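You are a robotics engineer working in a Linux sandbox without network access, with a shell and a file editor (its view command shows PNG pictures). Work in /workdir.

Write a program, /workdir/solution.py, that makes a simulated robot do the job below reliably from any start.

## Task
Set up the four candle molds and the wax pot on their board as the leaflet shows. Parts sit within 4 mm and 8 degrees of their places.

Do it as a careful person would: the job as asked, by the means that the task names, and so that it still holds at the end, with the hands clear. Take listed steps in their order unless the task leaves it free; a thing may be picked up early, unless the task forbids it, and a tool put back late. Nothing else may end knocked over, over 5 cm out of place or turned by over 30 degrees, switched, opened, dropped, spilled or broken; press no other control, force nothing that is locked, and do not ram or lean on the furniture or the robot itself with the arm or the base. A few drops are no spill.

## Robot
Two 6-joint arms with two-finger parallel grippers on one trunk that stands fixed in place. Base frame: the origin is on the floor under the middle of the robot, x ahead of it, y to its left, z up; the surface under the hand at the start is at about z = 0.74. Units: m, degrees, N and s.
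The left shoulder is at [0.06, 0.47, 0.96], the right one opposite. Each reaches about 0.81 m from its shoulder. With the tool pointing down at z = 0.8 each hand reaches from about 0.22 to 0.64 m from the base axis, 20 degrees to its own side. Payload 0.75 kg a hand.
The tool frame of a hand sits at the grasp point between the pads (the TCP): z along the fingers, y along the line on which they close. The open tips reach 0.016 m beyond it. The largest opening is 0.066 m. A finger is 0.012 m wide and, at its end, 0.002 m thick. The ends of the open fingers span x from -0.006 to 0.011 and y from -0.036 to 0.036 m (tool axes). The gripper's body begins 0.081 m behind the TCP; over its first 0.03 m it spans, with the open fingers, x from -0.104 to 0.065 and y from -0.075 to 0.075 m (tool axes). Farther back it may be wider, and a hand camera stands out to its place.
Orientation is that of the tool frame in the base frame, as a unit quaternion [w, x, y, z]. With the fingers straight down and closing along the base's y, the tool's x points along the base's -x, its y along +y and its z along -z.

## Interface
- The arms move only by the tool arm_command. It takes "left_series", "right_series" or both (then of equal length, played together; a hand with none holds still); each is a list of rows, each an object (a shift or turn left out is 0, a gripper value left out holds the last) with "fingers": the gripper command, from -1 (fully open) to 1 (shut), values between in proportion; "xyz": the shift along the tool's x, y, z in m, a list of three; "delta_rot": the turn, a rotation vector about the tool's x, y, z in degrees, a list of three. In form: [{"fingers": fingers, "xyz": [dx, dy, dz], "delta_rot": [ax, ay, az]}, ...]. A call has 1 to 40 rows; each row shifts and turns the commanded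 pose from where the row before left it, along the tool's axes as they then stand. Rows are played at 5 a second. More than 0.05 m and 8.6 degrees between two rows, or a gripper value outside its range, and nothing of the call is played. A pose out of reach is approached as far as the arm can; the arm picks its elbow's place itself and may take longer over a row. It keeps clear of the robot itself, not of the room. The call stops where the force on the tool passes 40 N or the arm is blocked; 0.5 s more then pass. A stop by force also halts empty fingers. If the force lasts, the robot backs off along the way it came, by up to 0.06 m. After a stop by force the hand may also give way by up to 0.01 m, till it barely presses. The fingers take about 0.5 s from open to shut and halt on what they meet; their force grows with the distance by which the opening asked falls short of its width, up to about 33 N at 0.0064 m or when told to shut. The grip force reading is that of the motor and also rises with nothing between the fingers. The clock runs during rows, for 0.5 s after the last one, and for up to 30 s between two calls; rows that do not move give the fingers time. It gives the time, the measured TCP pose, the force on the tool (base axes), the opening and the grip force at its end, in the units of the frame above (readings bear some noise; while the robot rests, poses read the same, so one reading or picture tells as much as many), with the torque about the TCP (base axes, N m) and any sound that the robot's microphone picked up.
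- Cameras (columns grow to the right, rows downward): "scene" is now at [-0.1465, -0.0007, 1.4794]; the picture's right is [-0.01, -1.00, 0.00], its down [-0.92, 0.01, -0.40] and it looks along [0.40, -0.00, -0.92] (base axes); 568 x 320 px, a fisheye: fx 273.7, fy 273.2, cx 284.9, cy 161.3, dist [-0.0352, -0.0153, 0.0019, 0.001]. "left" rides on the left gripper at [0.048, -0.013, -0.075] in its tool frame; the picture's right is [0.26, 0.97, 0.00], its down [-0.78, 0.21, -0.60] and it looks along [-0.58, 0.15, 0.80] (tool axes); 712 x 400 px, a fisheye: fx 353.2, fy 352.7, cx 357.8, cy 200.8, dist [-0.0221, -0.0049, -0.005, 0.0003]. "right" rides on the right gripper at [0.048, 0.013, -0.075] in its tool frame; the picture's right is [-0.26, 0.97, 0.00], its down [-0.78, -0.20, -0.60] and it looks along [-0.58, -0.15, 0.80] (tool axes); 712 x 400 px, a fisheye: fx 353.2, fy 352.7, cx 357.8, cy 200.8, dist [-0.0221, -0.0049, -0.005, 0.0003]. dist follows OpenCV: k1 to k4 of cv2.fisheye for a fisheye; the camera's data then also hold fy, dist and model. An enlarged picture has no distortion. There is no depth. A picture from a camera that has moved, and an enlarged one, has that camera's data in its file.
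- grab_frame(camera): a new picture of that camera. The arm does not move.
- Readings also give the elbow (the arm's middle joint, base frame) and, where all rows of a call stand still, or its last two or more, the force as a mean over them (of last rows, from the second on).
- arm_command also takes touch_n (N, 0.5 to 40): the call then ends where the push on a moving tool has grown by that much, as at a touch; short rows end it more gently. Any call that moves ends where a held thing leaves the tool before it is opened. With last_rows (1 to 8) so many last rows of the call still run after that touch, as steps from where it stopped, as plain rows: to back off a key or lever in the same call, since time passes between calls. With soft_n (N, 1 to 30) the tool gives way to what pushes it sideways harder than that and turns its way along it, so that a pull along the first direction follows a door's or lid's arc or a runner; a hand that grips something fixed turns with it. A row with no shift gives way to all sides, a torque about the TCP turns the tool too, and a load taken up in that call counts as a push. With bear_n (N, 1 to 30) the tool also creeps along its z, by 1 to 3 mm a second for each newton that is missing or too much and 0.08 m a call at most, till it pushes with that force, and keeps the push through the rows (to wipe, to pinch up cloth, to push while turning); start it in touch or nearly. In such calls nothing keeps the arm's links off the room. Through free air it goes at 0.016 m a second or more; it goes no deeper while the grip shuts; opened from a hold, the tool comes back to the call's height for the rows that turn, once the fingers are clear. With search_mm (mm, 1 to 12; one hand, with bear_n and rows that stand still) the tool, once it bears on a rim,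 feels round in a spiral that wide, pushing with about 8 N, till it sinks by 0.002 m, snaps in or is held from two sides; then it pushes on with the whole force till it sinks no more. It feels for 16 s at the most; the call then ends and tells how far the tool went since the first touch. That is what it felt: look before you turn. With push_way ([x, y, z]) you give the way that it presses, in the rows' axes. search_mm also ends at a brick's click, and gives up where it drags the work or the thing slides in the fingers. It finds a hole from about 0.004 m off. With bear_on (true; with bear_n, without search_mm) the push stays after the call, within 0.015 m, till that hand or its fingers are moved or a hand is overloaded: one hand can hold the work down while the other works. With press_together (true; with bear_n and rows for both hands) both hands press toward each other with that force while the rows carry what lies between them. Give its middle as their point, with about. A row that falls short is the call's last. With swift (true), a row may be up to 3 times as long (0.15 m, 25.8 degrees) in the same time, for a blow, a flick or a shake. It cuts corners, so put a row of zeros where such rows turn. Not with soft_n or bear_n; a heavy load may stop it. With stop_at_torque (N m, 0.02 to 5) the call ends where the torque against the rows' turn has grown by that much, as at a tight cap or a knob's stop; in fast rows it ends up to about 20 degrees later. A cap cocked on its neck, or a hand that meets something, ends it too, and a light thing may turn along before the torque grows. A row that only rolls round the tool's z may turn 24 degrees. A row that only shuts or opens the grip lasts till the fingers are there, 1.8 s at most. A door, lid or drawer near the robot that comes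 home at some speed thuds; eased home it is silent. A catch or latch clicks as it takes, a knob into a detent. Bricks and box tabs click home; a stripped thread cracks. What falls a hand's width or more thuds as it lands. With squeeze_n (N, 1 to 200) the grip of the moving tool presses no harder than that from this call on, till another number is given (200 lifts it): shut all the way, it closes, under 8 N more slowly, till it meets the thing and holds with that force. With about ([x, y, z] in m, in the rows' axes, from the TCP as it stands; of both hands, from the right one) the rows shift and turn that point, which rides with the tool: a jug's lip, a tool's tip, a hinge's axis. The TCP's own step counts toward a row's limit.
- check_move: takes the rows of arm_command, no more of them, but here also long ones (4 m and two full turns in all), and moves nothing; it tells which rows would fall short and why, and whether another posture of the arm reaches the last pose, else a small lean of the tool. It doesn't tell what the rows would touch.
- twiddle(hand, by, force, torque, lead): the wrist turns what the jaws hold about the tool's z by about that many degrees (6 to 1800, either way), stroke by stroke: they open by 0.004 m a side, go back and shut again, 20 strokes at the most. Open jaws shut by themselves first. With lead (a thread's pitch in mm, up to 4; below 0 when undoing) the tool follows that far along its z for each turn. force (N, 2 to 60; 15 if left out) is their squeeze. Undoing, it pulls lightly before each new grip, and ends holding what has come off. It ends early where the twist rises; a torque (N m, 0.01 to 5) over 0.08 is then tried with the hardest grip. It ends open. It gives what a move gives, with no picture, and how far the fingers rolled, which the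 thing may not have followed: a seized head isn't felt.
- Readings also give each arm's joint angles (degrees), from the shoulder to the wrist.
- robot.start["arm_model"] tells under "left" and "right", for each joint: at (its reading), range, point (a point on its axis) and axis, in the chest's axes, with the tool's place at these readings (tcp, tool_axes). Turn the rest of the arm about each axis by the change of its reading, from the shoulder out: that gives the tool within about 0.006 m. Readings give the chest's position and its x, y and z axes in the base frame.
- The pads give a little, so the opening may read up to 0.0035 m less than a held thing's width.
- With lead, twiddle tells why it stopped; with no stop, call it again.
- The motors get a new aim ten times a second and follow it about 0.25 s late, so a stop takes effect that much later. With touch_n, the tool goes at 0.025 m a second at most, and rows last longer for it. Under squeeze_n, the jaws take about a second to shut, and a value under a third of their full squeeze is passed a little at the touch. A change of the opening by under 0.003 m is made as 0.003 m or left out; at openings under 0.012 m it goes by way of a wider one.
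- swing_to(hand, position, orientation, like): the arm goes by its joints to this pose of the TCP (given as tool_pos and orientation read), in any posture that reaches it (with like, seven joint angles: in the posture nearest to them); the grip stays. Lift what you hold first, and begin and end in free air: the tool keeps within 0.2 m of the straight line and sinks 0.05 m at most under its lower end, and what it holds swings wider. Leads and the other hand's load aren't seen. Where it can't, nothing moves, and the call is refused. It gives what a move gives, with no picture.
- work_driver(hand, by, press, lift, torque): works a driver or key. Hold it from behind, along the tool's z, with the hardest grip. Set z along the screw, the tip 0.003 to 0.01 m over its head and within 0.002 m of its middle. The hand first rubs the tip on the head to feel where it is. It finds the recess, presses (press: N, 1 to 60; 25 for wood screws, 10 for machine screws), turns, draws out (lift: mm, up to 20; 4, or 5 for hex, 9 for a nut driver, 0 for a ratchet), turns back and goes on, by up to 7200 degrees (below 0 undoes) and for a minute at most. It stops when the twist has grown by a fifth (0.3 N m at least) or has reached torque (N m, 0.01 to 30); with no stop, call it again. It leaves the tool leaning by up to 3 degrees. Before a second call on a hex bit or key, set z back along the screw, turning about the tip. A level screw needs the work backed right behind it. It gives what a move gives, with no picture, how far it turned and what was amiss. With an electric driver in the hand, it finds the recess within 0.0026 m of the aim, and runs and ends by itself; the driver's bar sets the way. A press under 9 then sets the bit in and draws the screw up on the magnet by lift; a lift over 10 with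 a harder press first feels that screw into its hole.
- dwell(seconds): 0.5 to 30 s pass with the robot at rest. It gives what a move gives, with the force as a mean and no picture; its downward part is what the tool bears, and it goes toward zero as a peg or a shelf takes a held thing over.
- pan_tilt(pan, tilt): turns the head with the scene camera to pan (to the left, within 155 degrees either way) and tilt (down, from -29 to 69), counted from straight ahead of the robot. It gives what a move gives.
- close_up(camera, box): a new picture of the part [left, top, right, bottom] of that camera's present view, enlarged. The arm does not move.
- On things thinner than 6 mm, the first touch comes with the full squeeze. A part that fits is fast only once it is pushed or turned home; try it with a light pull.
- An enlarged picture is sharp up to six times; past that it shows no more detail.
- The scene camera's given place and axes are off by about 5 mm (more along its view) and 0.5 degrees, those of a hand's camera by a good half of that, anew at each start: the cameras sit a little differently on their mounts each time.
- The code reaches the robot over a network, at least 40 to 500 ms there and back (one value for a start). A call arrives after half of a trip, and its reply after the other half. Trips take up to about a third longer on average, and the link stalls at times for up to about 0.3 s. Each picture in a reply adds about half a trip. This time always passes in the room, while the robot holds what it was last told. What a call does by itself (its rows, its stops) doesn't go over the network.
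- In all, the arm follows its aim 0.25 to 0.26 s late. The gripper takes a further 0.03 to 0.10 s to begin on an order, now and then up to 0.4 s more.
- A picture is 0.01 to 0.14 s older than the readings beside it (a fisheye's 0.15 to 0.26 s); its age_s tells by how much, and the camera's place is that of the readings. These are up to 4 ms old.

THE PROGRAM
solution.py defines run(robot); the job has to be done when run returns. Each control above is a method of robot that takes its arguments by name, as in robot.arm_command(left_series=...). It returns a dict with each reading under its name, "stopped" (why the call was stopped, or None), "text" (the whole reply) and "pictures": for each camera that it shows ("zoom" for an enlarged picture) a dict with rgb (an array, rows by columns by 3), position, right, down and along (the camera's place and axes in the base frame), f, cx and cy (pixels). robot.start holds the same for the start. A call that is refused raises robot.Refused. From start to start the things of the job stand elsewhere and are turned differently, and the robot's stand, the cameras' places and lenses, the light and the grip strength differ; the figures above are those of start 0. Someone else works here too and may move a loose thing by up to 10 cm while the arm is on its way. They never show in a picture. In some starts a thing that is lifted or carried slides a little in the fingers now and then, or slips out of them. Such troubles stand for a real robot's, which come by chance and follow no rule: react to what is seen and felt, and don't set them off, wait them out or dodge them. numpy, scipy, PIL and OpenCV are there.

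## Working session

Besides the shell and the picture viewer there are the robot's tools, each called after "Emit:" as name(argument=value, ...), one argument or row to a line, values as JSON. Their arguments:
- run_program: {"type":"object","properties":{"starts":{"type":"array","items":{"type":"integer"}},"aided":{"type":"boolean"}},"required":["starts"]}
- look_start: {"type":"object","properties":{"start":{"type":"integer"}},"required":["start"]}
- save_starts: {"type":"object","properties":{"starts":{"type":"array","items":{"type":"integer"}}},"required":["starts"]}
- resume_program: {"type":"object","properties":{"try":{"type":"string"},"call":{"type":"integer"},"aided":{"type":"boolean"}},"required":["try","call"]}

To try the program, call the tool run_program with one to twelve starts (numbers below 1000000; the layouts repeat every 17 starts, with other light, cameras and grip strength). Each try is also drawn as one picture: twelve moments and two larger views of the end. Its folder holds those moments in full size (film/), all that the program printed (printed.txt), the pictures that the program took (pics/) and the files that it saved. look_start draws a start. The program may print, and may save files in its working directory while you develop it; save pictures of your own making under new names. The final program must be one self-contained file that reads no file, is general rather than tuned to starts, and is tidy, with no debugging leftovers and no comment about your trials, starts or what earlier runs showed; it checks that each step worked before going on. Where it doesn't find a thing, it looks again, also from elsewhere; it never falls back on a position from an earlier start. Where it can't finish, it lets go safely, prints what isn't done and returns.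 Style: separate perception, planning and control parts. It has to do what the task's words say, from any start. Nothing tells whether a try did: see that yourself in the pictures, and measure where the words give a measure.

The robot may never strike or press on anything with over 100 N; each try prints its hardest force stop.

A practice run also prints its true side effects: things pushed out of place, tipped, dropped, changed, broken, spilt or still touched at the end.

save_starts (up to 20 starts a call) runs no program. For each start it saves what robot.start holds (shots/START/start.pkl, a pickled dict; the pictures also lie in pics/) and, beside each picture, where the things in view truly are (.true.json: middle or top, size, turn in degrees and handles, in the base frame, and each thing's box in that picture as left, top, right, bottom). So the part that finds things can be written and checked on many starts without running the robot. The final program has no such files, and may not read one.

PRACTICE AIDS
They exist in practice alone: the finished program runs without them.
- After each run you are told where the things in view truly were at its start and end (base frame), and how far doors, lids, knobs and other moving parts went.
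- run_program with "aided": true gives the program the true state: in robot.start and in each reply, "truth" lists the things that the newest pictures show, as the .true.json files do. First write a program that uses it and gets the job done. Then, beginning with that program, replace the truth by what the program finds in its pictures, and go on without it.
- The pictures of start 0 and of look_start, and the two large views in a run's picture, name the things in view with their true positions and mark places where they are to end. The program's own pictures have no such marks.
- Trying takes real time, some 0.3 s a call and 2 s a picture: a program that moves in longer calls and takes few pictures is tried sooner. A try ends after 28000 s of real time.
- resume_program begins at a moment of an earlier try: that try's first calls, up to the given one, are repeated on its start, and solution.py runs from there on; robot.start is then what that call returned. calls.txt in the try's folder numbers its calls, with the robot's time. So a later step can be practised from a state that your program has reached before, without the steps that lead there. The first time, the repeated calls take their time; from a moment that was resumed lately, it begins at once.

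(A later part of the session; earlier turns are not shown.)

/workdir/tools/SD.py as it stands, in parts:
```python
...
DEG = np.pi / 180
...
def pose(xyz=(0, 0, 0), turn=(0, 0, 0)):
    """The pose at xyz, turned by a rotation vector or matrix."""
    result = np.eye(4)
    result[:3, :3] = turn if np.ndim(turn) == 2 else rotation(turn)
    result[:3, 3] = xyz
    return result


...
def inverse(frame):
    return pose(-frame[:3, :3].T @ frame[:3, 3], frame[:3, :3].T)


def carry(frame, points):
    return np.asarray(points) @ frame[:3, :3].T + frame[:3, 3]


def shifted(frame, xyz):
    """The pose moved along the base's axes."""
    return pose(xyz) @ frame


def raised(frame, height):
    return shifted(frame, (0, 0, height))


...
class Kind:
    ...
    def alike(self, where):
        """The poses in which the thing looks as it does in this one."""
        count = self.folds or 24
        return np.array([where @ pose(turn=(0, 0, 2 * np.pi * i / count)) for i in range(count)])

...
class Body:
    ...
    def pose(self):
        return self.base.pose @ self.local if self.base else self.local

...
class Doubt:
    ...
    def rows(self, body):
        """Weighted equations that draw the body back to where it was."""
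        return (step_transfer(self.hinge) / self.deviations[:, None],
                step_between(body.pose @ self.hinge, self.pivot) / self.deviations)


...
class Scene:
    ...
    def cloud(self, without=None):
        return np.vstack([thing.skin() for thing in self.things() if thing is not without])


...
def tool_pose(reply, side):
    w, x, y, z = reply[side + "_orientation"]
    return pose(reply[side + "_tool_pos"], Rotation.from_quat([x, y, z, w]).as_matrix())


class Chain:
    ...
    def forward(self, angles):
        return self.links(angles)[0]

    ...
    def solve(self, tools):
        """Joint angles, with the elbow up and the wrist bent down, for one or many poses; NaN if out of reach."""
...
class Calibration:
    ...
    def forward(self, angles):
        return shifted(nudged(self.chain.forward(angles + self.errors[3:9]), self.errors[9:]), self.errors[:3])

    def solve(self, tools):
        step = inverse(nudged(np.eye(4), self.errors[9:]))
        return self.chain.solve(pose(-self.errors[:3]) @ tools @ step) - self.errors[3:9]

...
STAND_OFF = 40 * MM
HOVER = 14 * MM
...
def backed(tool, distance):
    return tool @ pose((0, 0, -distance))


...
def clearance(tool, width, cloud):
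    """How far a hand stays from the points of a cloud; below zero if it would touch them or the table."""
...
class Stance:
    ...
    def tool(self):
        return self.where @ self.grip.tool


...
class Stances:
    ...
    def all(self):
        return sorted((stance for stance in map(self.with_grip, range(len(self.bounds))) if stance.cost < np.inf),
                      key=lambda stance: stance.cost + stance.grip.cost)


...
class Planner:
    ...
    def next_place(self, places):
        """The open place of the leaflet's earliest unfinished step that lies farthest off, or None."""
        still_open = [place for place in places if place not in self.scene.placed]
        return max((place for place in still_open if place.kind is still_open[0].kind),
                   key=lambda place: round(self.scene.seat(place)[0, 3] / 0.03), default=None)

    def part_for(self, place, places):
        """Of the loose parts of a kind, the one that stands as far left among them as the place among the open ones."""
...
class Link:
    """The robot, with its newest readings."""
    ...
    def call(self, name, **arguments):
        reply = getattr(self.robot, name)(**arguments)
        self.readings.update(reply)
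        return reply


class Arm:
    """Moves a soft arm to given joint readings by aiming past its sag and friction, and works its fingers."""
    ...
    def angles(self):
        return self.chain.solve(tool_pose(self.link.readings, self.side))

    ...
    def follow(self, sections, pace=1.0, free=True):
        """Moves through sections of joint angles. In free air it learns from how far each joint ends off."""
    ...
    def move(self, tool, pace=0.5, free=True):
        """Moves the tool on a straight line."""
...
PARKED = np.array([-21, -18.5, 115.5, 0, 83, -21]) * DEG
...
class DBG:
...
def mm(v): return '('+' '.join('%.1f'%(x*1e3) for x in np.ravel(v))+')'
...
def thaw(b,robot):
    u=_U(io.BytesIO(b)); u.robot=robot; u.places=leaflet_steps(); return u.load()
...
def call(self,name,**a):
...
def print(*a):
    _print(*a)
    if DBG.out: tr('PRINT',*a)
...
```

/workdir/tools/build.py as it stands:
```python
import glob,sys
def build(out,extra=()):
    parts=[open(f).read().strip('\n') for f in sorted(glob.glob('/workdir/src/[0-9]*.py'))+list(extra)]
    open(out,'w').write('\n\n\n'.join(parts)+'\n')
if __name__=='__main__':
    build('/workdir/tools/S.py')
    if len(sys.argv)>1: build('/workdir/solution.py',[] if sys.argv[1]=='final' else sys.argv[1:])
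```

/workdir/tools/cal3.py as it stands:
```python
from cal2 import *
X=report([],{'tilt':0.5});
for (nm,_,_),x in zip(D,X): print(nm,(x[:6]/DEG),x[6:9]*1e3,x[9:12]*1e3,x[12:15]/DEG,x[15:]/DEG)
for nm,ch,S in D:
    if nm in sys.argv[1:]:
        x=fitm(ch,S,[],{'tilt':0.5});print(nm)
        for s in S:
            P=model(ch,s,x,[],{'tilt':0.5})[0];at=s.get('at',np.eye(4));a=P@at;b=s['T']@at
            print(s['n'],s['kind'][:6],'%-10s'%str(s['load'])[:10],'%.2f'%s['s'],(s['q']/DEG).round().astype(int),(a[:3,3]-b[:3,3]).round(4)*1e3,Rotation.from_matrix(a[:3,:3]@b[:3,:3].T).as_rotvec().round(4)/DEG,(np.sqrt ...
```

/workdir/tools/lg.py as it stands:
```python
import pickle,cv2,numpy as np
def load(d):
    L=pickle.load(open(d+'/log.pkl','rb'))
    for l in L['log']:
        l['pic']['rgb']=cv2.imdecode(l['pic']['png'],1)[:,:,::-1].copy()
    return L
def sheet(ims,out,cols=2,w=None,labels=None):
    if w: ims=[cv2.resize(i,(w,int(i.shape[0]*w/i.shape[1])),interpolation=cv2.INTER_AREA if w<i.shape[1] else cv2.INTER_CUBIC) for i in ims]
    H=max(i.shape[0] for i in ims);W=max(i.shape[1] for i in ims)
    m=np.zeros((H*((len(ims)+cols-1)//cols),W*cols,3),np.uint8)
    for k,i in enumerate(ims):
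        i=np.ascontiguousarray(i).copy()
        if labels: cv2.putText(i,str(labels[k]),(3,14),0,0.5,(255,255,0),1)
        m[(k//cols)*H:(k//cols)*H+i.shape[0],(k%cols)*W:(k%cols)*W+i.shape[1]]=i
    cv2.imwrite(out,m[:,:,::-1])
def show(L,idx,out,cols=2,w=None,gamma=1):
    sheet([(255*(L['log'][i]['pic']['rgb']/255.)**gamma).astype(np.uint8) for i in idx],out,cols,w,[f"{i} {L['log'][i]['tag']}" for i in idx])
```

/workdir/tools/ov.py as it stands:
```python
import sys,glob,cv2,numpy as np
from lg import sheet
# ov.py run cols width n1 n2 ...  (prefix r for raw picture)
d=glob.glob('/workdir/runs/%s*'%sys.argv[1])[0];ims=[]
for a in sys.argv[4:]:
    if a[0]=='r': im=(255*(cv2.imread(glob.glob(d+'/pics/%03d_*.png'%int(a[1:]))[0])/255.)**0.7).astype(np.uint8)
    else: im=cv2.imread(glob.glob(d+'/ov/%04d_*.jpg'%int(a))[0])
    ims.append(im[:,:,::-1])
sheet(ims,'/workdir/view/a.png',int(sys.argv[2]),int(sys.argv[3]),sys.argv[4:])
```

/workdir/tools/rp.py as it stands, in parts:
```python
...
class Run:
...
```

```bash
cd /workdir/tools; export OMP_NUM_THREADS=1 OPENBLAS_NUM_THREADS=1; python3 cal3.py 025_start28r 023_start42r 023_start39l | tail -n +13 | awk '{ if ($0 ~ /calibr/ || $0 ~ /^02/) print; else { s=$0; sub(/^[^]]*\] \[/,"",s); split(s,a," "); z=a[3]+0; if (z>1.3||z<-1.3) print } }' | cut -c1-130; python3 ov.py 025_start28 2 600 35 26
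```

```text
023_start39l
24 calibr None       1.00 [41 25 83  0 72 41] [-2.2 -0.  -1.2] [-0.03 -0.77  0.09] [3.6 1.3 2. ]
26 calibr None       1.00 [ 73  50  48 -34  71  35] [-0.2 -0.1 -0.6] [-0.03 -0.   -0.05] [1.  1.  0.8]
28 calibr None       1.00 [  21   52   34   20  105 -110] [-0.  -0.1  0.3] [ 0.11  0.02 -0.22] [1.6 1.4 1.7]
30 calibr None       1.00 [ 24  -8 128  23  36 -84] [-0.5 -0.5 -0.2] [ 0.07 -0.15  0.06] [0.9 2.4 1.9]
32 calibr None       1.00 [  58   22  109  -47   37 -134] [-0.4  0.3 -0.7] [-0.13 -0.32  0.12] [1.2 1.  0.5]
260 find_p None       0.98 [ 15  -1 123  -3  60  62] [ 0.  -0.1  4. ] [-0.07  0.48 -0.03] [50.  50.1  0.8]
023_start42r
13 calibr None       1.00 [43 49 41  0 90 43] [-0.1 -0.1 -0.4] [ 0.11 -0.03  0.13] [1.9 0.8 1. ]
15 calibr None       1.00 [ 30   4 113  22  33 -73] [-0.5  0.  -0.8] [ 0.01 -0.22  0.02] [0.8 2.6 1.7]
17 calibr None       1.00 [  64   55   38  -27   71 -154] [-1.3 -0.6 -0.9] [ 0.12 -0.42  0.02] [1.8 1.3 0.5]
19 calibr None       1.00 [  16   35   66   34   74 -124] [ 1.1  0.  -0.4] [ 0.05  0.37 -0.01] [1.9 1.6 1.7]
21 calibr None       1.00 [ 19  13 103  37  53 -42] [-1.   0.4 -1.6] [ 0.02 -0.43 -0.05] [2.  2.1 1.7]
309 watch votive mol 0.94 [46 57 44  1 68  2] [0.3 0.6 2.1] [ 0.16 -0.54  0.07] [0.3 0.4 0.4]
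447 watch wick bar   0.98 [ 43  60  36  24  64 128] [-0.  -0.2 -1.5] [-0.06  0.42  0.01] [0.5 1.5 0.5]
511 is_sea None       0.94 [ 41  50  49   2  79 -49] [-1.  -1.  -2.8] [-0.01 -0.33  0.08] [0.5 1.3 0.3]
025_start28r
13 calibr None       1.00 [23 48 45 19 79 21] [-1.1 -0.6 -0.5] [ 0.18 -0.23  0.03] [1.9 1.  1.2]
16 calibr None       1.00 [  55   62   35  -27   63 -156] [-0.5 -0.4 -0.3] [-0.15 -0.03 -0.13] [0.9 0.7 0.3]
19 calibr None       1.00 [ 32  10 107   5  31  35] [-0.4 -0.7 -0.8] [-0.19  0.33  0.09] [2.1 2.9 2.1]
21 calibr None       1.00 [ 18  19  92  24  44 -80] [ 0.1  0.2 -0.6] [ 0.11 -0.14  0.06] [1.4 2.3 2.2]
23 calibr None       1.00 [ 15  52  33  23  88 -67] [-1.5 -0.3  2.7] [ 0.01 -0.52 -0.1 ] [1.1 2.6 1.7]
61 watch floor seal 0.90 [34 64 34 -5 68 25] [-0.6 -0.2 -2.3] [-0.06  0.29  0.04] [0.3 0.4 0.3]
176 watch wide panel 0.99 [ 21  64  23  34  91 103] [-0.8 -0.1 -3.7] [0.21 0.39 0.01] [2.6 2.  0.9]
```

View /workdir/view/a.png

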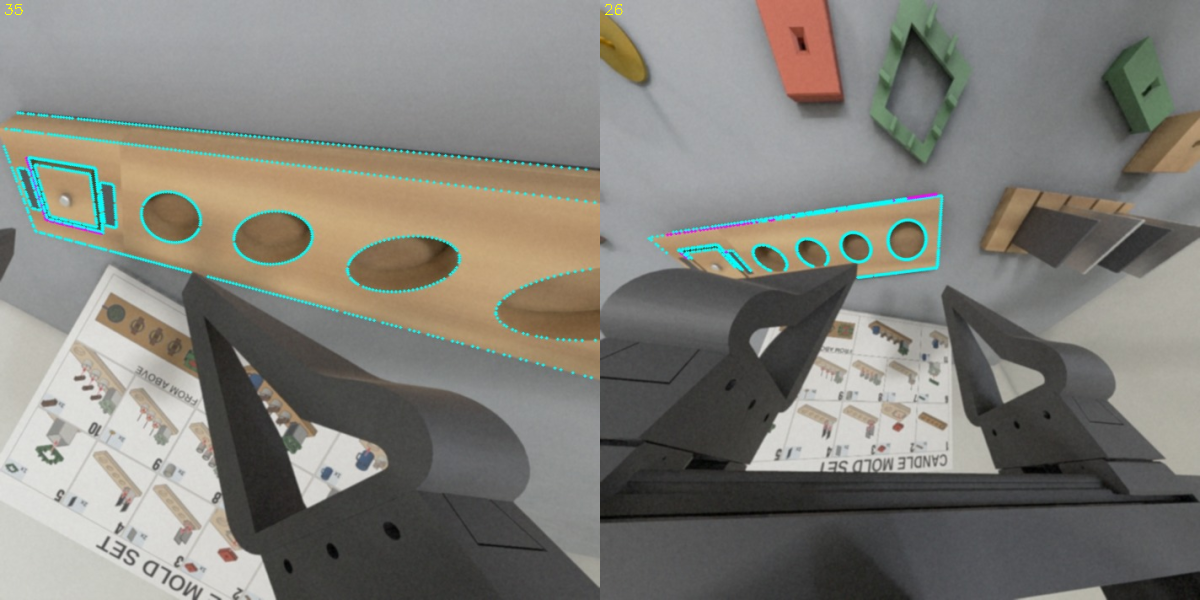

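```bash
cd /workdir/tools; export OMP_NUM_THREADS=1 OPENBLAS_NUM_THREADS=1; cat > t45.py <<'E'
from rp import *
for name,side,ns in (('025_start28','left',(33,35,593,618)),('025_start28','right',(23,61,176)),('023_start42','right',(309,447,511))):
    R=Run(name)
    for n in ns:
        a,b=R.log[n-2][2],R.log[n-1][2]
        d=tool_pose(b,side)[:3,3]-tool_pose(a,side)[:3,3]
        print(name,n,R.log[n-2][0],R.log[n-1][0],'dt %.2f'%(b['t']-a['t']),mm(d),a[side+'_joint angles'],b[side+'_joint angles'],b['pictures']['zoom'].get('age_s'), mm(np.array(b['pictures']['zoom']['position'])-tool_pose(b,side)[:3,3]))
E
python3 t45.py
```

```text
Traceback (most recent call last):
  File "/workdir/tools/t45.py", line 6, in <module>
    d=tool_pose(b,side)[:3,3]-tool_pose(a,side)[:3,3]
      ~~~~~~~~~^^^^^^^^
  File "/workdir/tools/SD.py", line 1131, in tool_pose
    w, x, y, z = reply[side + "_orientation"]
                 ~~~~~^^^^^^^^^^^^^^^^^^^^^^^
KeyError: 'left_orientation'
```

```bash
cd /workdir/tools; export OMP_NUM_THREADS=1 OPENBLAS_NUM_THREADS=1; cat > t45.py <<'E'
from rp import *
for name in ('025_start28','023_start42','025_start21'):
    R=Run(name);last={};rows=[]
    for i,(n,a,e) in enumerate(R.log):
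        if 'left_orientation' in e: last=e;la=a
        if n=='close_up' and a['camera']!='scene':
            s=a['camera'];p=e['pictures']['zoom'];T=tool_pose(last,s);rows.append((i+1,s,carry(inverse(T),np.array(p['position'])),last[s+'_joint angles'],T,p.get('age_s'),e.get('t')))
    for s in('left','right'):
        m=np.median([r[2] for r in rows if r[1]==s],axis=0)
        for r in rows:
            if r[1]==s and (np.linalg.norm(r[2]-m)>0.0006 or name=='025_start28' and r[0] in (35,176)): print(name,r[0],s,mm(r[4][:3,:3]@(r[2]-m)),r[3],r[5:])
    print(name,len(rows),list(e.keys())[:8], R.log[34][2].keys(),R.log[34][2]['text'][:600] if name=='025_start28' else '')
E
python3 t45.py
```

```text
025_start28 29 left (0.5 -0.7 0.1) [47.0, 30.0, 0.0, 95.0, -33.5, 35.7, -147.1] (0.194, None)
025_start28 31 left (0.9 0.1 -0.1) [17.3, 6.4, 0.0, 109.6, 31.7, 40.5, -86.0] (0.196, None)
025_start28 33 left (0.8 -0.0 0.2) [8.4, 42.8, 0.0, 50.8, 36.6, 86.9, -124.9] (0.197, None)
025_start28 35 left (0.0 -0.2 -1.9) [48.8, 62.3, 0.0, 25.7, -2.2, 62.3, 54.9] (0.199, None)
025_start28 79 left (-0.0 -0.8 0.5) [-0.1, 31.0, 0.0, 81.8, 7.8, 89.0, 8.3] (0.198, None)
025_start28 100 left (1.0 -0.4 0.6) [12.6, 45.0, 0.0, 106.3, 100.1, 102.7, 48.9] (0.188, None)
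025_start28 108 left (0.4 -0.4 0.7) [18.4, 44.7, 0.0, 105.7, 105.2, 100.5, 48.8] (0.172, None)
025_start28 153 left (0.1 -0.4 0.8) [7.3, 60.1, 0.0, 41.1, 13.9, 114.7, 16.6] (0.181, None)
025_start28 160 left (0.0 -0.7 0.4) [7.6, 54.2, 0.0, 52.5, 14.3, 108.9, 16.5] (0.197, None)
025_start28 163 left (0.8 -1.0 0.4) [45.7, 33.3, 0.0, 67.0, 37.8, 76.9, 131.3] (0.183, None)
025_start28 196 left (-0.0 -0.6 0.5) [3.4, 57.8, 0.0, 45.9, 11.4, 112.9, 12.7] (0.185, None)
025_start28 205 left (0.5 -0.7 0.3) [45.7, 33.9, 0.0, 66.2, 37.8, 77.7, 131.7] (0.169, None)
025_start28 257 left (1.0 -0.5 0.5) [39.2, 20.3, 0.0, 141.0, -115.8, 44.7, -17.9] (0.181, None)
025_start28 266 left (0.7 -0.2 0.4) [34.3, 19.3, 0.0, 136.8, -118.3, 40.2, -20.5] (0.189, None)
025_start28 270 left (0.4 -0.5 0.4) [40.4, 32.7, 0.0, 77.0, 58.2, 72.1, 77.6] (0.199, None)
025_start28 311 left (0.6 0.1 -0.1) [39.7, 31.9, 0.0, 91.7, 5.2, 58.7, -66.3] (0.167, None)
025_start28 317 left (0.8 -0.1 0.3) [39.4, 32.3, 0.0, 92.2, 5.5, 58.0, -67.4] (0.168, None)
025_start28 350 left (0.6 -0.1 0.4) [23.5, 12.6, 0.0, 127.6, -2.0, 43.1, -72.8] (0.179, None)
025_start28 358 left (0.6 -0.3 -0.0) [52.5, 45.6, 0.0, 73.1, -0.2, 66.0, -60.9] (0.174, None)
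025_start28 399 left (0.6 -0.6 0.5) [42.1, 27.7, 0.0, 82.3, 55.0, 64.0, 116.4] (0.184, None)
025_start28 557 left (0.3 -0.6 0.0) [38.0, 46.5, 0.0, 63.0, 0.6, 51.8, 15.9] (0.18, None)
025_start28 591 left (0.5 -0.4 0.0) [56.4, 57.1, 0.0, 41.0, 7.0, 53.6, -0.4] (0.193, None)
025_start28 723 left (0.4 -0.6 0.1) [61.6, 55.1, 0.0, 51.3, -10.5, 76.5, 99.4] (0.18, None)
025_start28 730 left (0.4 -0.9 -0.0) [61.4, 55.6, 0.0, 50.2, -10.5, 77.0, 99.5] (0.185, None)
025_start28 16 right (0.5 0.2 0.4) [54.8, 61.5, 0.0, 35.3, -27.4, 63.2, -155.7] (0.222, None)
025_start28 23 right (0.7 -0.0 0.3) [14.8, 51.7, 0.0, 32.9, 23.1, 87.8, -67.2] (0.221, None)
025_start28 47 right (0.4 0.4 0.2) [54.7, 55.2, 0.0, 51.8, 11.1, 62.8, -44.8] (0.203, None)
025_start28 126 right (0.7 0.0 0.2) [56.5, 27.1, 0.0, 76.6, 14.5, 41.3, -83.3] (0.207, None)
025_start28 130 right (0.1 0.5 -0.7) [34.2, 51.7, 0.0, 44.2, -9.9, 57.7, -152.5] (0.196, None)
025_start28 174 right (0.5 0.4 0.1) [42.3, 17.2, 0.0, 92.9, 48.7, 55.5, 127.4] (0.21, None)
025_start28 176 right (0.2 0.1 -0.2) [21.0, 64.1, 0.0, 22.7, 34.1, 90.6, 102.6] (0.227, None)
025_start28 193 right (0.4 0.4 -0.2) [18.7, 62.5, 0.0, 29.7, 34.3, 87.2, 98.2] (0.211, None)
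025_start28 220 right (1.0 0.1 0.6) [38.6, 38.2, 0.0, 58.4, -16.4, 51.1, -144.9] (0.224, None)
025_start28 222 right (0.7 0.1 0.2) [38.6, 39.2, 0.0, 58.5, -16.4, 50.2, -144.4] (0.202, None)
025_start28 252 right (0.5 0.5 0.0) [39.8, 38.5, 0.0, 73.5, -21.9, 36.4, -136.1] (0.21, None)
025_start28 272 right (0.6 1.0 0.1) [64.2, 13.5, 0.0, 80.9, -9.4, 63.0, 18.8] (0.207, None)
025_start28 335 right (0.8 0.2 0.3) [66.6, 48.7, 0.0, 62.7, -3.1, 53.1, 14.8] (0.226, None)
025_start28 374 right (0.4 0.6 0.2) [28.6, 58.9, 0.0, 23.6, 11.4, 81.6, -73.0] (0.205, None)
025_start28 377 right (0.5 0.5 0.2) [28.6, 57.9, 0.0, 29.8, 11.2, 77.3, -73.9] (0.221, None)
025_start28 386 right (0.6 -0.2 0.1) [27.9, 51.7, 0.0, 37.8, 11.6, 74.8, -75.0] (0.209, None)
025_start28 411 right (0.7 0.1 0.3) [44.9, 21.4, 0.0, 84.8, 41.9, 58.8, 136.0] (0.203, None)
025_start28 418 right (0.6 0.4 0.2) [38.2, 42.8, 0.0, 43.8, -19.2, 68.6, -133.5] (0.212, None)
025_start28 441 right (0.8 0.3 0.1) [39.1, 39.8, 0.0, 60.0, -21.3, 56.6, -127.9] (0.216, None)
025_start28 445 right (0.4 0.7 -0.2) [-11.3, 54.6, 0.0, 54.9, 24.3, 94.7, 52.4] (0.228, None)
025_start28 469 right (0.5 0.4 0.3) [49.5, 55.5, 0.0, 58.9, -51.1, 42.4, -94.3] (0.218, None)
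025_start28 476 right (0.6 0.3 0.3) [51.6, 50.2, 0.0, 67.4, -53.9, 41.9, -89.0] (0.197, None)
025_start28 485 right (0.7 0.4 -0.1) [-0.9, 51.7, 0.0, 60.1, 14.9, 99.0, 34.4] (0.198, None)
025_start28 561 right (0.6 0.6 0.2) [29.8, 29.1, 0.0, 91.9, -1.5, 83.6, 7.0] (0.227, None)
025_start28 570 right (0.6 0.3 0.3) [43.0, 56.5, 0.0, 33.9, -12.4, 67.3, -144.1] (0.222, None)
025_start28 581 right (0.7 0.3 0.2) [44.0, 51.9, 0.0, 46.5, -13.4, 59.8, -141.5] (0.228, None)
025_start28 633 right (0.5 0.2 0.3) [11.4, 29.6, 0.0, 101.7, -13.8, 29.8, 35.7] (0.207, None)
025_start28 667 right (0.5 0.3 0.1) [43.5, 55.3, 0.0, 41.2, -10.7, 64.7, 36.8] (0.214, None)
025_start28 698 right (0.6 0.5 0.2) [50.3, 61.0, 0.0, 33.7, -22.7, 56.6, -132.2] (0.208, None)
025_start28 709 right (0.5 0.4 0.3) [50.3, 63.6, 0.0, 37.2, -24.6, 50.4, -128.9] (0.207, None)
025_start28 135 ['stopped', 'text', '2.87 times; it has an f, cx and cy of its own', 'truth', 'pictures'] dict_keys(['stopped', 'text', '0.94 times; it has an f, cx and cy of its own', 'truth', 'pictures']) 0.94 times; it has an f, cx and cy of its own
023_start42 28 left (-0.9 -0.0 0.1) [9.3, -3.5, 0.0, 122.7, 36.4, 38.9, -99.7] (0.161, None)
023_start42 30 left (-0.8 -0.2 0.5) [9.7, 50.2, 0.0, 48.1, 31.0, 96.0, -77.5] (0.175, None)
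023_start42 33 left (-0.3 0.6 -0.5) [14.8, 21.0, 0.0, 96.6, 39.7, 54.0, 133.1] (0.183, None)
023_start42 37 left (-0.9 0.3 0.1) [48.2, 29.2, 0.0, 99.7, 3.1, 49.7, -57.5] (0.179, None)
023_start42 43 left (-1.1 0.5 0.2) [48.3, 30.0, 0.0, 99.4, 3.5, 49.4, -57.5] (0.17, None)
023_start42 68 left (-0.8 -0.0 0.1) [29.7, 37.7, 0.0, 63.6, 3.5, 77.3, -56.7] (0.18, None)
023_start42 70 left (-0.6 -0.0 -0.0) [29.7, 38.5, 0.0, 64.3, 3.3, 75.6, -56.7] (0.17, None)
023_start42 73 left (-0.9 0.2 -0.3) [29.8, 39.5, 0.0, 65.7, 3.4, 73.3, -56.8] (0.166, None)
023_start42 79 left (-0.9 0.0 -0.1) [29.7, 38.0, 0.0, 64.6, 3.6, 75.0, -57.1] (0.173, None)
023_start42 90 left (-0.9 0.1 0.2) [33.1, 28.3, 0.0, 80.3, 3.6, 69.6, -53.8] (0.166, None)
023_start42 92 left (-0.9 0.2 -0.2) [33.0, 29.2, 0.0, 80.8, 3.7, 68.1, -53.9] (0.183, None)
023_start42 95 left (-0.7 -0.1 0.2) [33.0, 30.4, 0.0, 82.3, 3.6, 65.7, -53.4] (0.186, None)
023_start42 102 left (-0.8 0.4 0.0) [32.9, 28.8, 0.0, 81.1, 3.9, 67.6, -53.9] (0.182, None)
023_start42 200 left (-1.2 0.0 -0.1) [19.4, 15.8, 0.0, 123.0, 3.1, 39.9, -86.6] (0.19, None)
023_start42 206 left (-0.8 0.4 0.0) [19.3, 16.6, 0.0, 123.2, 3.4, 39.0, -86.6] (0.178, None)
023_start42 208 left (-0.6 0.0 -0.3) [31.6, 33.1, 0.0, 71.8, 2.8, 73.9, -54.4] (0.16, None)
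023_start42 210 left (-0.9 0.2 -0.4) [31.7, 33.7, 0.0, 72.6, 2.8, 72.4, -54.4] (0.18, None)
023_start42 216 left (-0.8 0.2 0.3) [31.8, 32.3, 0.0, 70.0, 2.7, 75.6, -54.2] (0.189, None)
023_start42 219 left (-0.9 0.3 -0.2) [-0.1, -1.0, 0.0, 122.2, 3.0, 57.5, -103.2] (0.172, None)
023_start42 225 left (-1.4 0.5 -0.2) [-1.0, -0.7, 0.0, 123.0, 3.4, 56.0, -103.8] (0.164, None)
023_start42 228 left (0.2 0.9 -0.1) [31.4, 29.4, 0.0, 58.8, 2.2, 89.9, 110.3] (0.169, None)
023_start42 230 left (-0.1 0.9 0.0) [31.3, 30.1, 0.0, 59.7, 2.6, 88.5, 110.0] (0.169, None)
023_start42 239 left (-0.0 0.7 0.1) [31.2, 32.3, 0.0, 71.5, 2.6, 74.4, 110.1] (0.16, None)
023_start42 248 left (-0.4 1.2 -0.3) [31.3, 30.6, 0.0, 69.1, 2.4, 77.7, 110.3] (0.181, None)
023_start42 327 left (0.3 0.8 0.3) [40.8, 45.9, 0.0, 49.3, -2.5, 84.2, 105.1] (0.183, None)
023_start42 329 left (-0.1 0.8 -0.2) [40.7, 46.2, 0.0, 51.1, -2.6, 82.2, 105.0] (0.187, None)
023_start42 340 left (-0.1 0.9 -0.1) [41.0, 46.7, 0.0, 51.6, -2.6, 80.8, 105.7] (0.19, None)
023_start42 347 left (-0.6 -0.3 0.1) [55.6, 37.6, 0.0, 72.5, 1.1, 58.4, 14.7] (0.168, None)
023_start42 403 left (-1.1 0.3 0.2) [54.8, 60.4, 0.0, 44.2, 16.8, 51.6, -30.1] (0.169, None)
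023_start42 6 right (-0.5 -0.3 -0.2) [-20.9, -18.1, 0.0, 115.3, 0.2, 83.1, -21.0] (0.225, None)
023_start42 19 right (-0.6 -0.1 -0.1) [16.5, 34.7, 0.0, 65.7, 33.9, 74.4, -124.2] (0.222, None)
023_start42 257 right (-0.7 -0.6 -0.0) [42.1, 44.5, 0.0, 75.9, -39.3, 73.4, 120.9] (0.228, None)
023_start42 276 right (-0.6 -0.2 0.1) [39.7, 21.7, 0.0, 111.5, -29.2, 54.4, 120.9] (0.222, None)
023_start42 281 right (-0.6 -0.3 -0.1) [37.2, 21.3, 0.0, 112.4, -29.5, 53.0, 118.9] (0.22, None)
023_start42 299 right (-0.7 -0.4 0.4) [15.0, 22.3, 0.0, 105.5, -10.6, 54.2, 113.9] (0.235, None)
023_start42 304 right (-0.6 -0.2 -0.2) [14.2, 22.5, 0.0, 106.3, -10.5, 53.2, 113.3] (0.22, None)
023_start42 437 right (-0.6 -0.3 -0.1) [43.2, 59.0, 0.0, 35.3, 24.0, 65.5, 129.0] (0.246, None)
023_start42 439 right (-0.7 -0.0 -0.0) [43.0, 59.4, 0.0, 35.8, 24.3, 64.4, 128.0] (0.223, None)
023_start42 447 right (-0.6 -0.3 0.6) [43.0, 59.7, 0.0, 35.7, 24.1, 64.1, 128.2] (0.237, None)
023_start42 459 right (-0.6 -0.1 -0.3) [43.1, 61.2, 0.0, 39.3, 25.2, 59.4, 125.9] (0.237, None)
023_start42 464 right (-0.7 -0.1 -0.1) [41.7, 54.1, 0.0, 47.5, 26.1, 58.7, 123.6] (0.242, None)
023_start42 468 right (-0.2 -0.3 -0.6) [36.9, 41.1, 0.0, 78.8, -7.1, 71.0, -30.1] (0.25, None)
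023_start42 473 right (-0.4 -0.2 0.4) [36.2, 39.7, 0.0, 81.6, -7.1, 69.1, -30.2] (0.245, None)
023_start42 476 right (-0.7 0.2 0.1) [50.0, 54.3, 0.0, 40.0, -10.0, 75.8, -127.1] (0.228, None)
023_start42 484 right (-0.7 -0.1 -0.1) [50.0, 56.2, 0.0, 44.3, -10.0, 69.0, -125.8] (0.223, None)
023_start42 490 right (-0.7 0.1 -0.1) [50.7, 52.4, 0.0, 45.2, -9.8, 71.8, -125.3] (0.245, None)
023_start42 498 right (-0.7 0.2 -0.2) [3.5, 41.6, 0.0, 67.2, 1.8, 69.9, -112.8] (0.229, None)
023_start42 115 ['stopped', 'text', 't', 'left_tool_pos', 'left_orientation', 'left_wrist_force', 'left_moment', 'left_width'] dict_keys(['stopped', 'text', 't', 'left_tool_pos', 'left_orientation', 'left_wrist_force', 'left_moment', 'left_width', 'left_gripper_force', 'left_joint angles', 'left_elbow', 'right_tool_pos', 'right_orientation', 'right_wrist_force', 'right_moment', 'right_width', 'right_gripper_force', 'right_joint angles', 'right_elbow', "left joints allow a turn about the tool's z of", 'chest position', 'chest axes', 'head pan, tilt', 'truth', 'pictures']) 
025_start21 24 left (-0.2 -0.3 -0.5) [26.2, 56.0, 0.0, 30.2, 17.9, 85.4, 26.3] (0.206, None)
025_start21 26 left (0.4 -0.4 0.4) [46.3, 20.4, 0.0, 89.9, -27.4, 44.8, 17.7] (0.224, None)
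025_start21 28 left (0.0 -0.7 0.0) [20.6, 22.9, 0.0, 86.2, 23.2, 42.1, -81.1] (0.195, None)
025_start21 32 left (-0.1 -0.9 0.4) [31.9, 62.7, 0.0, 25.5, 6.0, 70.4, -103.1] (0.199, None)
025_start21 57 left (0.1 -0.8 0.1) [34.5, 30.3, 0.0, 125.9, -126.3, 40.2, -21.8] (0.217, None)
025_start21 67 left (-0.1 -0.7 0.1) [30.7, 30.6, 0.0, 119.2, -124.1, 35.4, -28.5] (0.217, None)
025_start21 124 left (-0.2 -0.6 0.1) [8.0, 44.7, 0.0, 55.7, 3.3, 86.7, 12.7] (0.21, None)
025_start21 127 left (0.6 -0.4 0.3) [70.6, 39.9, 0.0, 62.1, -41.2, 47.0, 36.4] (0.202, None)
025_start21 206 left (0.2 -0.7 0.2) [47.9, 47.7, 0.0, 50.1, 51.7, 61.4, -54.9] (0.221, None)
025_start21 267 left (-0.0 -0.8 0.4) [35.4, 33.6, 0.0, 112.4, -114.5, 35.4, -35.6] (0.21, None)
025_start21 322 left (-0.5 -0.4 0.0) [32.0, 35.2, 0.0, 86.2, 1.1, 56.5, 111.7] (0.215, None)
025_start21 376 left (-0.2 -0.8 -0.1) [62.0, 63.1, 0.0, 39.5, -6.8, 71.0, -115.8] (0.207, None)
025_start21 19 right (0.6 -0.5 0.2) [50.7, 59.1, 0.0, 27.4, -30.4, 75.7, -85.9] (0.21, None)
025_start21 44 right (0.5 -0.1 -0.5) [30.7, 57.3, 0.0, 44.8, -7.3, 74.3, 35.9] (0.209, None)
025_start21 74 right (0.4 -0.7 -0.1) [65.0, 23.9, 0.0, 72.2, -12.3, 47.8, 15.8] (0.206, None)
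025_start21 87 right (0.2 -0.3 -1.0) [24.0, 58.6, 0.0, 26.9, 8.9, 86.8, -61.2] (0.204, None)
025_start21 90 right (0.1 -0.5 -0.6) [24.0, 56.8, 0.0, 31.7, 9.1, 83.5, -62.1] (0.205, None)
025_start21 114 right (0.5 -0.5 0.1) [23.0, 54.6, 0.0, 35.7, 9.7, 81.7, -63.7] (0.205, None)
025_start21 160 right (0.5 -0.3 -0.2) [29.1, 29.2, 0.0, 82.1, 56.5, 67.6, -73.9] (0.217, None)
025_start21 172 right (0.5 -0.3 0.2) [26.3, 40.4, 0.0, 61.0, 10.0, 70.2, 117.2] (0.199, None)
025_start21 178 right (0.3 -0.4 -0.3) [26.8, 41.1, 0.0, 59.7, 8.0, 71.8, 118.1] (0.188, None)
025_start21 220 right (0.4 -0.4 0.3) [37.9, 40.3, 0.0, 51.4, -21.9, 71.5, -134.0] (0.192, None)
025_start21 257 right (0.6 -0.1 -0.2) [38.2, 41.3, 0.0, 62.8, -20.8, 60.5, -131.0] (0.193, None)
025_start21 273 right (0.3 0.7 0.2) [64.4, 28.5, 0.0, 62.0, -10.1, 58.2, 13.8] (0.212, None)
025_start21 286 right (0.2 -0.7 -0.0) [63.8, 34.0, 0.0, 59.5, -9.1, 54.9, 13.1] (0.201, None)
025_start21 348 right (0.4 -0.5 0.1) [49.6, 41.5, 0.0, 75.4, 2.2, 61.2, -77.6] (0.204, None)
025_start21 351 right (0.3 -0.3 0.6) [32.6, 46.4, 0.0, 48.7, -7.3, 81.0, 37.5] (0.195, None)
025_start21 425 right (0.6 -0.1 0.1) [29.7, 17.3, 0.0, 85.8, 37.0, 74.2, 116.6] (0.22, None)
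025_start21 435 right (0.4 -0.6 0.0) [33.0, 19.4, 0.0, 89.0, 38.5, 67.9, 114.8] (0.22, None)
025_start21 463 right (0.3 -0.1 -0.8) [20.1, 40.2, 0.0, 58.5, 19.6, 71.0, 109.1] (0.195, None)
025_start21 477 right (0.7 -0.2 0.1) [48.9, 63.0, 0.0, 43.7, -51.6, 65.1, -93.4] (0.215, None)
025_start21 488 right (0.4 -0.4 0.4) [51.6, 60.8, 0.0, 47.6, -52.0, 66.0, -90.0] (0.204, None)
025_start21 94 ['stopped', 'text', '2.86 times; it has an f, cx and cy of its own', 'truth', 'pictures'] dict_keys(['stopped', 'text', 't', 'left_tool_pos', 'left_orientation', 'left_wrist_force', 'left_moment', 'left_width', 'left_gripper_force', 'left_joint angles', 'left_elbow', 'right_tool_pos', 'right_orientation', 'right_wrist_force', 'right_moment', 'right_width', 'right_gripper_force', 'right_joint angles', 'right_elbow', "right joints allow a turn about the tool's z of", 'chest position', 'chest axes', 'head pan, tilt', 'truth', 'pictures']) 
```

```bash
cd /workdir/tools; cat > x1.py <<'E'
def run(robot):
    np.set_printoptions(precision=2,suppress=True,linewidth=200)
    L=Link(robot);l,r=Arm(L,'left'),Arm(L,'right')
    r.follow([np.linspace(r.angles(),PARKED,30)[1:]])
    def show(goal,tag):
        T=l.chain.forward(goal);o=[]
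        for k in range(5):
            o.append((l.pose[:3,3]-T[:3,3]).round(4)*1e3)
            if k==0: q0=(l.angles()-goal)/DEG
            L.call('dwell',seconds=0.5)
        print(tag,*o,q0,(l.angles()-goal)/DEG)
    for e in (60,40,32,25):
        goal=np.array([20,50-0.5*(e-25),e,0,62,30])*DEG
        l.follow([np.linspace(l.angles(),goal-np.array([0,20,0,0,0,0])*DEG,30)[1:]])
        l.follow([np.linspace(l.angles(),goal,30)[1:]]);show(goal,'far %d'%e)
        for d in ((0,0,-0.008),(0,0,-0.008),(0.002,0,0),(0,0,0.01)):
            T=shifted(l.chain.forward(goal),d);goal=l.chain.solve(T);l.move(T,0.2);show(goal,'  %s e%.0f'%(d,goal[2]/DEG))
E
python3 build.py x1.py
```

```text
(no output)
```

Emit:
run_program(
  starts=[28],
  aided=true,
)

```text
start 28: the program ran to its end; ended at 169 s after 127 calls; force stops 0; side effects: none; picture: runs/026_start28/film.png
truly, at the start (base frame, m): mold board middle [0.563, 0.012, 0.757], turned 107.0 degrees; floor seal middle [0.384, 0.04, 0.748], turned 12.0 degrees; side panel middle [0.458, 0.445, 0.794], turned 5.0 degrees; side panel middle [0.462, 0.403, 0.794], turned 5.0 degrees; side panel middle [0.465, 0.361, 0.794], turned 5.0 degrees; side panel middle [0.469, 0.319, 0.794], turned 5.0 degrees; clamp collar middle [0.388, 0.14, 0.752], turned -110.0 degrees; long bridge middle [0.344, 0.356, 0.749], turned 74.0 degrees; long wick pin middle [0.364, 0.44, 0.801], turned -80.0 degrees; votive mold middle [0.314, -0.124, 0.765], turned -14.0 degrees; short wick pin middle [0.305, -0.057, 0.78], turned -54.0 degrees; wick bar middle [0.516, -0.27, 0.749], turned -113.0 degrees; votive mold middle [0.538, -0.455, 0.765], turned -2.0 degrees; short wick pin middle [0.412, -0.116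, 0.78], turned -70.0 degrees; wick bar middle [0.58, -0.403, 0.749], turned -7.0 degrees; votive mold middle [0.329, -0.435, 0.765], turned -14.0 degrees
truly, at the end (base frame, m): mold board middle [0.563, 0.012, 0.757], turned 107.0 degrees; floor seal middle [0.384, 0.04, 0.748], turned 12.0 degrees; side panel middle [0.458, 0.445, 0.794], turned 5.0 degrees; side panel middle [0.462, 0.403, 0.794], turned 5.0 degrees; side panel middle [0.465, 0.361, 0.794], turned 5.0 degrees; side panel middle [0.469, 0.319, 0.794], turned 5.0 degrees; clamp collar middle [0.388, 0.14, 0.752], turned -110.0 degrees; long bridge middle [0.344, 0.356, 0.749], turned 74.0 degrees; long wick pin middle [0.364, 0.44, 0.801], turned -80.0 degrees; votive mold middle [0.314, -0.124, 0.765], turned -14.0 degrees; short wick pin middle [0.305, -0.057, 0.78], turned -54.0 degrees; wick bar middle [0.516, -0.27, 0.749], turned -113.0 degrees; votive mold middle [0.538, -0.455, 0.765], turned -2.0 degrees; short wick pin middle [0.412, -0.116, 0.78], turned -70.0 degrees; wick bar middle [0.58, -0.403, 0.749], turned -7.0 degrees; votive mold middle [0.329, -0.435, 0.765], turned -14.0 degrees
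09 -0.09]
  (0, 0, -0.008) e42 [-0.4 -0.3 -1.4] [-0.4 -0.4 -1.2] [-0.3 -0.4 -1. ] [-0.3 -0.5 -0.9] [-0.3 -0.5 -0.7] [0.02 0.04 0.11 0.08 0.01 0.05] [ 0.05  0.06 -0.05  0.    0.06  0.09]
  (0, 0, -0.008) e44 [-0.4 -1.2 -1.6] [-0.4 -1.1 -1.7] [-0.5 -1.  -1.7] [-0.5 -1.  -1.7] [-0.6 -0.9 -1.6] [ 0.11 -0.18  0.69  0.01 -0.68  0.08] [ 0.08 -0.28  0.87  0.02 -0.76  0.06]
  (0.002, 0, 0) e43 [-1.1 -0.3  1.9] [-1.1 -0.3  1.9] [-1.1 -0.3  1.9] [-1.1 -0.2  1.9] [-1.1 -0.2  1.9] [ 0.07 -0.52  0.67 -0.06 -0.37  0.23] [ 0.06 -0.53  0.69 -0.06 -0.38  0.22]
  (0, 0, 0.01) e41 [ 0.1  1.3 -0. ] [-0.   1.3  0.1] [-0.   1.3  0.1] [-0.   1.3  0.1] [-0.1  1.3  0.1] [-0.08 -0.12  0.21 -0.09 -0.09  0.01] [-0.08 -0.18  0.31 -0.1  -0.12  0.01]
far 32 [-0.7 -1.8 -0.4] [-0.6 -1.7 -0.3] [-0.6 -1.7 -0.1] [-0.6 -1.6 -0. ] [-0.6 -1.5  0.3] [ 0.17  0.15 -0.25 -0.03  0.23  0.16] [ 0.12  0.03 -0.12  0.02  0.08  0.23]
  (0, 0, -0.008) e35 [ 0.1  0.6 -2.6] [ 0.2  0.5 -2.2] [ 0.3  0.5 -2. ] [ 0.3  0.5 -1.7] [ 0.3  0.7 -1.3] [-0.1  -0.02  0.45  0.21 -0.27 -0.22] [-0.11  0.02  0.13  0.21 -0.09 -0.36]
  (0, 0, -0.008) e38 [-0.2 -0.4  0.1] [-0.1 -0.6  0. ] [-0.1 -0.5  0. ] [-0.2 -0.5 -0.1] [-0.2 -0.4 -0.1] [ 0.08 -0.37  0.79 -0.18 -0.71  0.47] [ 0.1  -0.5   1.13 -0.25 -1.02  0.51]
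  (0.002, 0, 0) e36 [-0.7  1.5 -0.9] [-0.7  1.5 -0.7] [-0.7  1.5 -0.6] [-0.8  1.5 -0.4] [-1.1  1.4 -0.1] [-0.12 -0.52  1.12  0.06 -0.58  0.01] [-0.09 -0.61  1.13  0.04 -0.49  0.04]
  (0, 0, 0.01) e33 [-1.3  1.   0.4] [-1.2  1.   0.6] [-1.2  0.9  0.8] [-1.1  1.   1. ] [-1.1  1.   1.2] [ 0.04 -0.65  1.12 -0.29 -0.41  0.16] [ 0.01 -0.7   1.09 -0.21 -0.52  0.12]
far 25 [-0.4 -0.5 -0.7] [-0.5 -0.5 -0.4] [-0.4 -0.5 -0.2] [-0.6 -0.5  0.3] [-0.6 -0.4  0.5] [ 0.02  0.34 -0.63  0.11  0.54 -0.01] [ 0.03  0.45 -1.1   0.06  0.87  0.14]
  (0, 0, -0.008) e29 [ 0.2  0.3 -6.5] [-0.   0.3 -6.1] [ 0.3  0.3 -5.5] [ 0.3  0.3 -5.1] [ 0.1  0.4 -4.8] [-0.01  0.28  0.47 -0.08 -0.17  0.27] [ 0.    0.28  0.1  -0.14  0.1   0.29]
  (0, 0, -0.008) e33 [ 1.1 -0.6 -5.9] [ 1.3 -0.4 -7.4] [ 1.3 -0.4 -7.3] [ 1.2 -0.4 -7.1] [ 1.1 -0.3 -7. ] [-0.    0.42  0.27  0.07 -0.49  0.06] [-0.01  0.35  0.54  0.08 -0.69  0.05]
  (0.002, 0, 0) e31 [0.2 1.4 0.5] [0.2 1.4 1. ] [0.1 1.1 1.2] [0.1 1.  1.4] [0.2 1.  1.7] [-0.09  0.31 -0.8  -0.1   0.72 -0.06] [-0.05  0.49 -1.41 -0.18  1.05 -0.01]
  (0, 0, 0.01) e27 [-1.1  1.4  4.3] [-1.1  1.4  4.7] [-1.   1.3  4.9] [-0.9  1.3  5.1] [-0.9  1.2  5.2] [-0.09 -0.44  0.03  0.06  0.36 -0.16] [-0.03 -0.59  0.23 -0.14  0.08  0.06]
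```

```bash
cd /workdir/tools; export OMP_NUM_THREADS=1 OPENBLAS_NUM_THREADS=1; cat > t46.py <<'E'
from rp import *
import builtins;P=builtins.print
R=Run(sys.argv[1]);J=thaw(open(R.d+'/snap/%04d_fill.pkl'%int(sys.argv[2]),'rb').read(),R);DBG.job=J
place=J.planner.next_place(J.places);part=J.planner.part_for(place,J.places);kind=part.kind;cloud=J.scene.cloud(without=part)
seat=J.scene.seat(place);P(kind.name,seat[:3,3],part.pose[:3,3])
o=[]
for arm in J.arms:
  for g in kind.grips:
      for w in kind.alike(seat):
        T=w@g.tool
        q=[arm.calibration.solve(x)/DEG for x in (T,raised(T,max(place.gates)+HOVER),backed(T,STAND_OFF))]
        if np.isfinite(q[0]).all() and q[0][1]<70: o.append((q[0][1],arm.side[0],'t%.0f'%(np.arccos(-g.tool[2,2])/DEG),T[:3,2].round(2),q[0].round(),[float(x[2].round()) for x in q[1:]],'%.1f %.1f'%(clearance(T,g.opening,cloud)*1e3,clearance(T,g.width,cloud)*1e3)))
for r in sorted(o,key=lambda r:r[0])[:24]: P(*r[1:])
E
python3 t46.py 025_start21 488; grep -n "fill votive" -A2 ../runs/025_start21/trace.txt | head; grep "insert" ../runs/025_start21/trace.txt | tail -2
```

```text
votive mold [ 0.6  -0.04  0.75] [ 0.53 -0.42  0.74]
r t45 [ 0.57  0.42 -0.71] [  41.   55.   64.  -11.   16. -174.] [64.0, 75.0] -11.8 -11.8
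r t45 [ 0.57  0.42 -0.71] [  41.   55.   64.  -11.   16. -174.] [64.0, 75.0] -11.8 -11.8
r t45 [ 0.57  0.42 -0.71] [ 41.  56.  62. -13.  17.   8.] [62.0, 73.0] -8.6 -8.6
r t45 [ 0.57  0.42 -0.71] [ 41.  56.  62. -13.  17.   8.] [62.0, 73.0] -8.6 -8.6
r t45 [ 0.44  0.55 -0.71] [ 36.  56.  62.  29.  21. 135.] [62.0, 73.0] -17.5 -17.5
r t45 [ 0.44  0.55 -0.71] [ 36.  56.  62.  29.  21. 135.] [62.0, 73.0] -17.5 -17.5
r t45 [ 0.44  0.55 -0.71] [ 37.  57.  60.  27.  22. -43.] [60.0, 71.0] -14.7 -14.7
r t45 [ 0.44  0.55 -0.71] [ 37.  57.  60.  27.  22. -43.] [60.0, 71.0] -14.7 -14.7
r t40 [ 0.52  0.38 -0.77] [  40.   57.   58.   -8.   26. -177.] [57.0, 69.0] -6.8 -6.8
r t40 [ 0.52  0.38 -0.77] [  40.   57.   58.   -8.   26. -177.] [57.0, 69.0] -6.8 -6.8
r t45 [ 0.66  0.25 -0.71] [  45.   57.   60.  -42.   25. -131.] [60.0, 71.0] -5.1 -1.7
r t45 [ 0.66  0.25 -0.71] [  45.   57.   60.  -42.   25. -131.] [60.0, 71.0] -5.1 -1.7
r t40 [ 0.52  0.38 -0.77] [41. 58. 56. -9. 27.  4.] [55.0, 67.0] -6.8 -6.8
r t40 [ 0.52  0.38 -0.77] [41. 58. 56. -9. 27.  4.] [55.0, 67.0] -6.8 -6.8
r t45 [ 0.66  0.25 -0.71] [ 45.  58.  58. -42.  26.  48.] [58.0, 69.0] -3.0 0.0
r t45 [ 0.66  0.25 -0.71] [ 45.  58.  58. -42.  26.  48.] [58.0, 69.0] -3.0 0.0
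r t40 [ 0.4   0.5  -0.77] [ 37.  58.  56.  18.  29. 146.] [55.0, 66.0] -12.0 -12.0
r t40 [ 0.4   0.5  -0.77] [ 37.  58.  56.  18.  29. 146.] [55.0, 66.0] -12.0 -12.0
r t40 [ 0.4   0.5  -0.77] [ 37.  59.  54.  16.  30. -32.] [54.0, 65.0] -10.3 -10.3
r t40 [ 0.4   0.5  -0.77] [ 37.  59.  54.  16.  30. -32.] [54.0, 65.0] -10.3 -10.3
r t40 [ 0.6   0.23 -0.77] [  44.   59.   54.  -30.   32. -144.] [54.0, 65.0] -2.8 -0.6
r t40 [ 0.6   0.23 -0.77] [  44.   59.   54.  -30.   32. -144.] [54.0, 65.0] -2.8 -0.6
r t35 [ 0.46  0.34 -0.82] [  40.   60.   50.   -6.   36. -178.] [49.0, 61.0] -6.8 -6.8
r t35 [ 0.46  0.34 -0.82] [  40.   60.   50.   -6.   36. -178.] [49.0, 61.0] -6.8 -6.8
322: 463 1184.5 fill votive mold (-62.0 0.0 8.0)
323- 463 1184.5   take r lean45 c3.5 w45 q[-20  54  68  31  89  40]
324- 464 1187.3     set_fingers 59.0 -> 58.6 g0.1 F[-4 -2 -3]
--
339: 488 1248.4 fill votive mold (6.0 0.0 8.0)
340- 488 1248.4 PRINT Setback: no hand can bring the votive mold to its place
341- 488 1248.4 recover 
--
343: 494 1262.8 fill votive mold (6.0 0.0 8.0)
344- 494 1262.8 PRINT Setback: no hand can bring the votive mold to its place
 435 1137.2   insert r lean25 c0.0 w14 q[ 22  43  59  20  67 109]
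 471 1200.7   insert r lean45 c0.0 w45 q[ 49  65  43 -52  64 -92]
```

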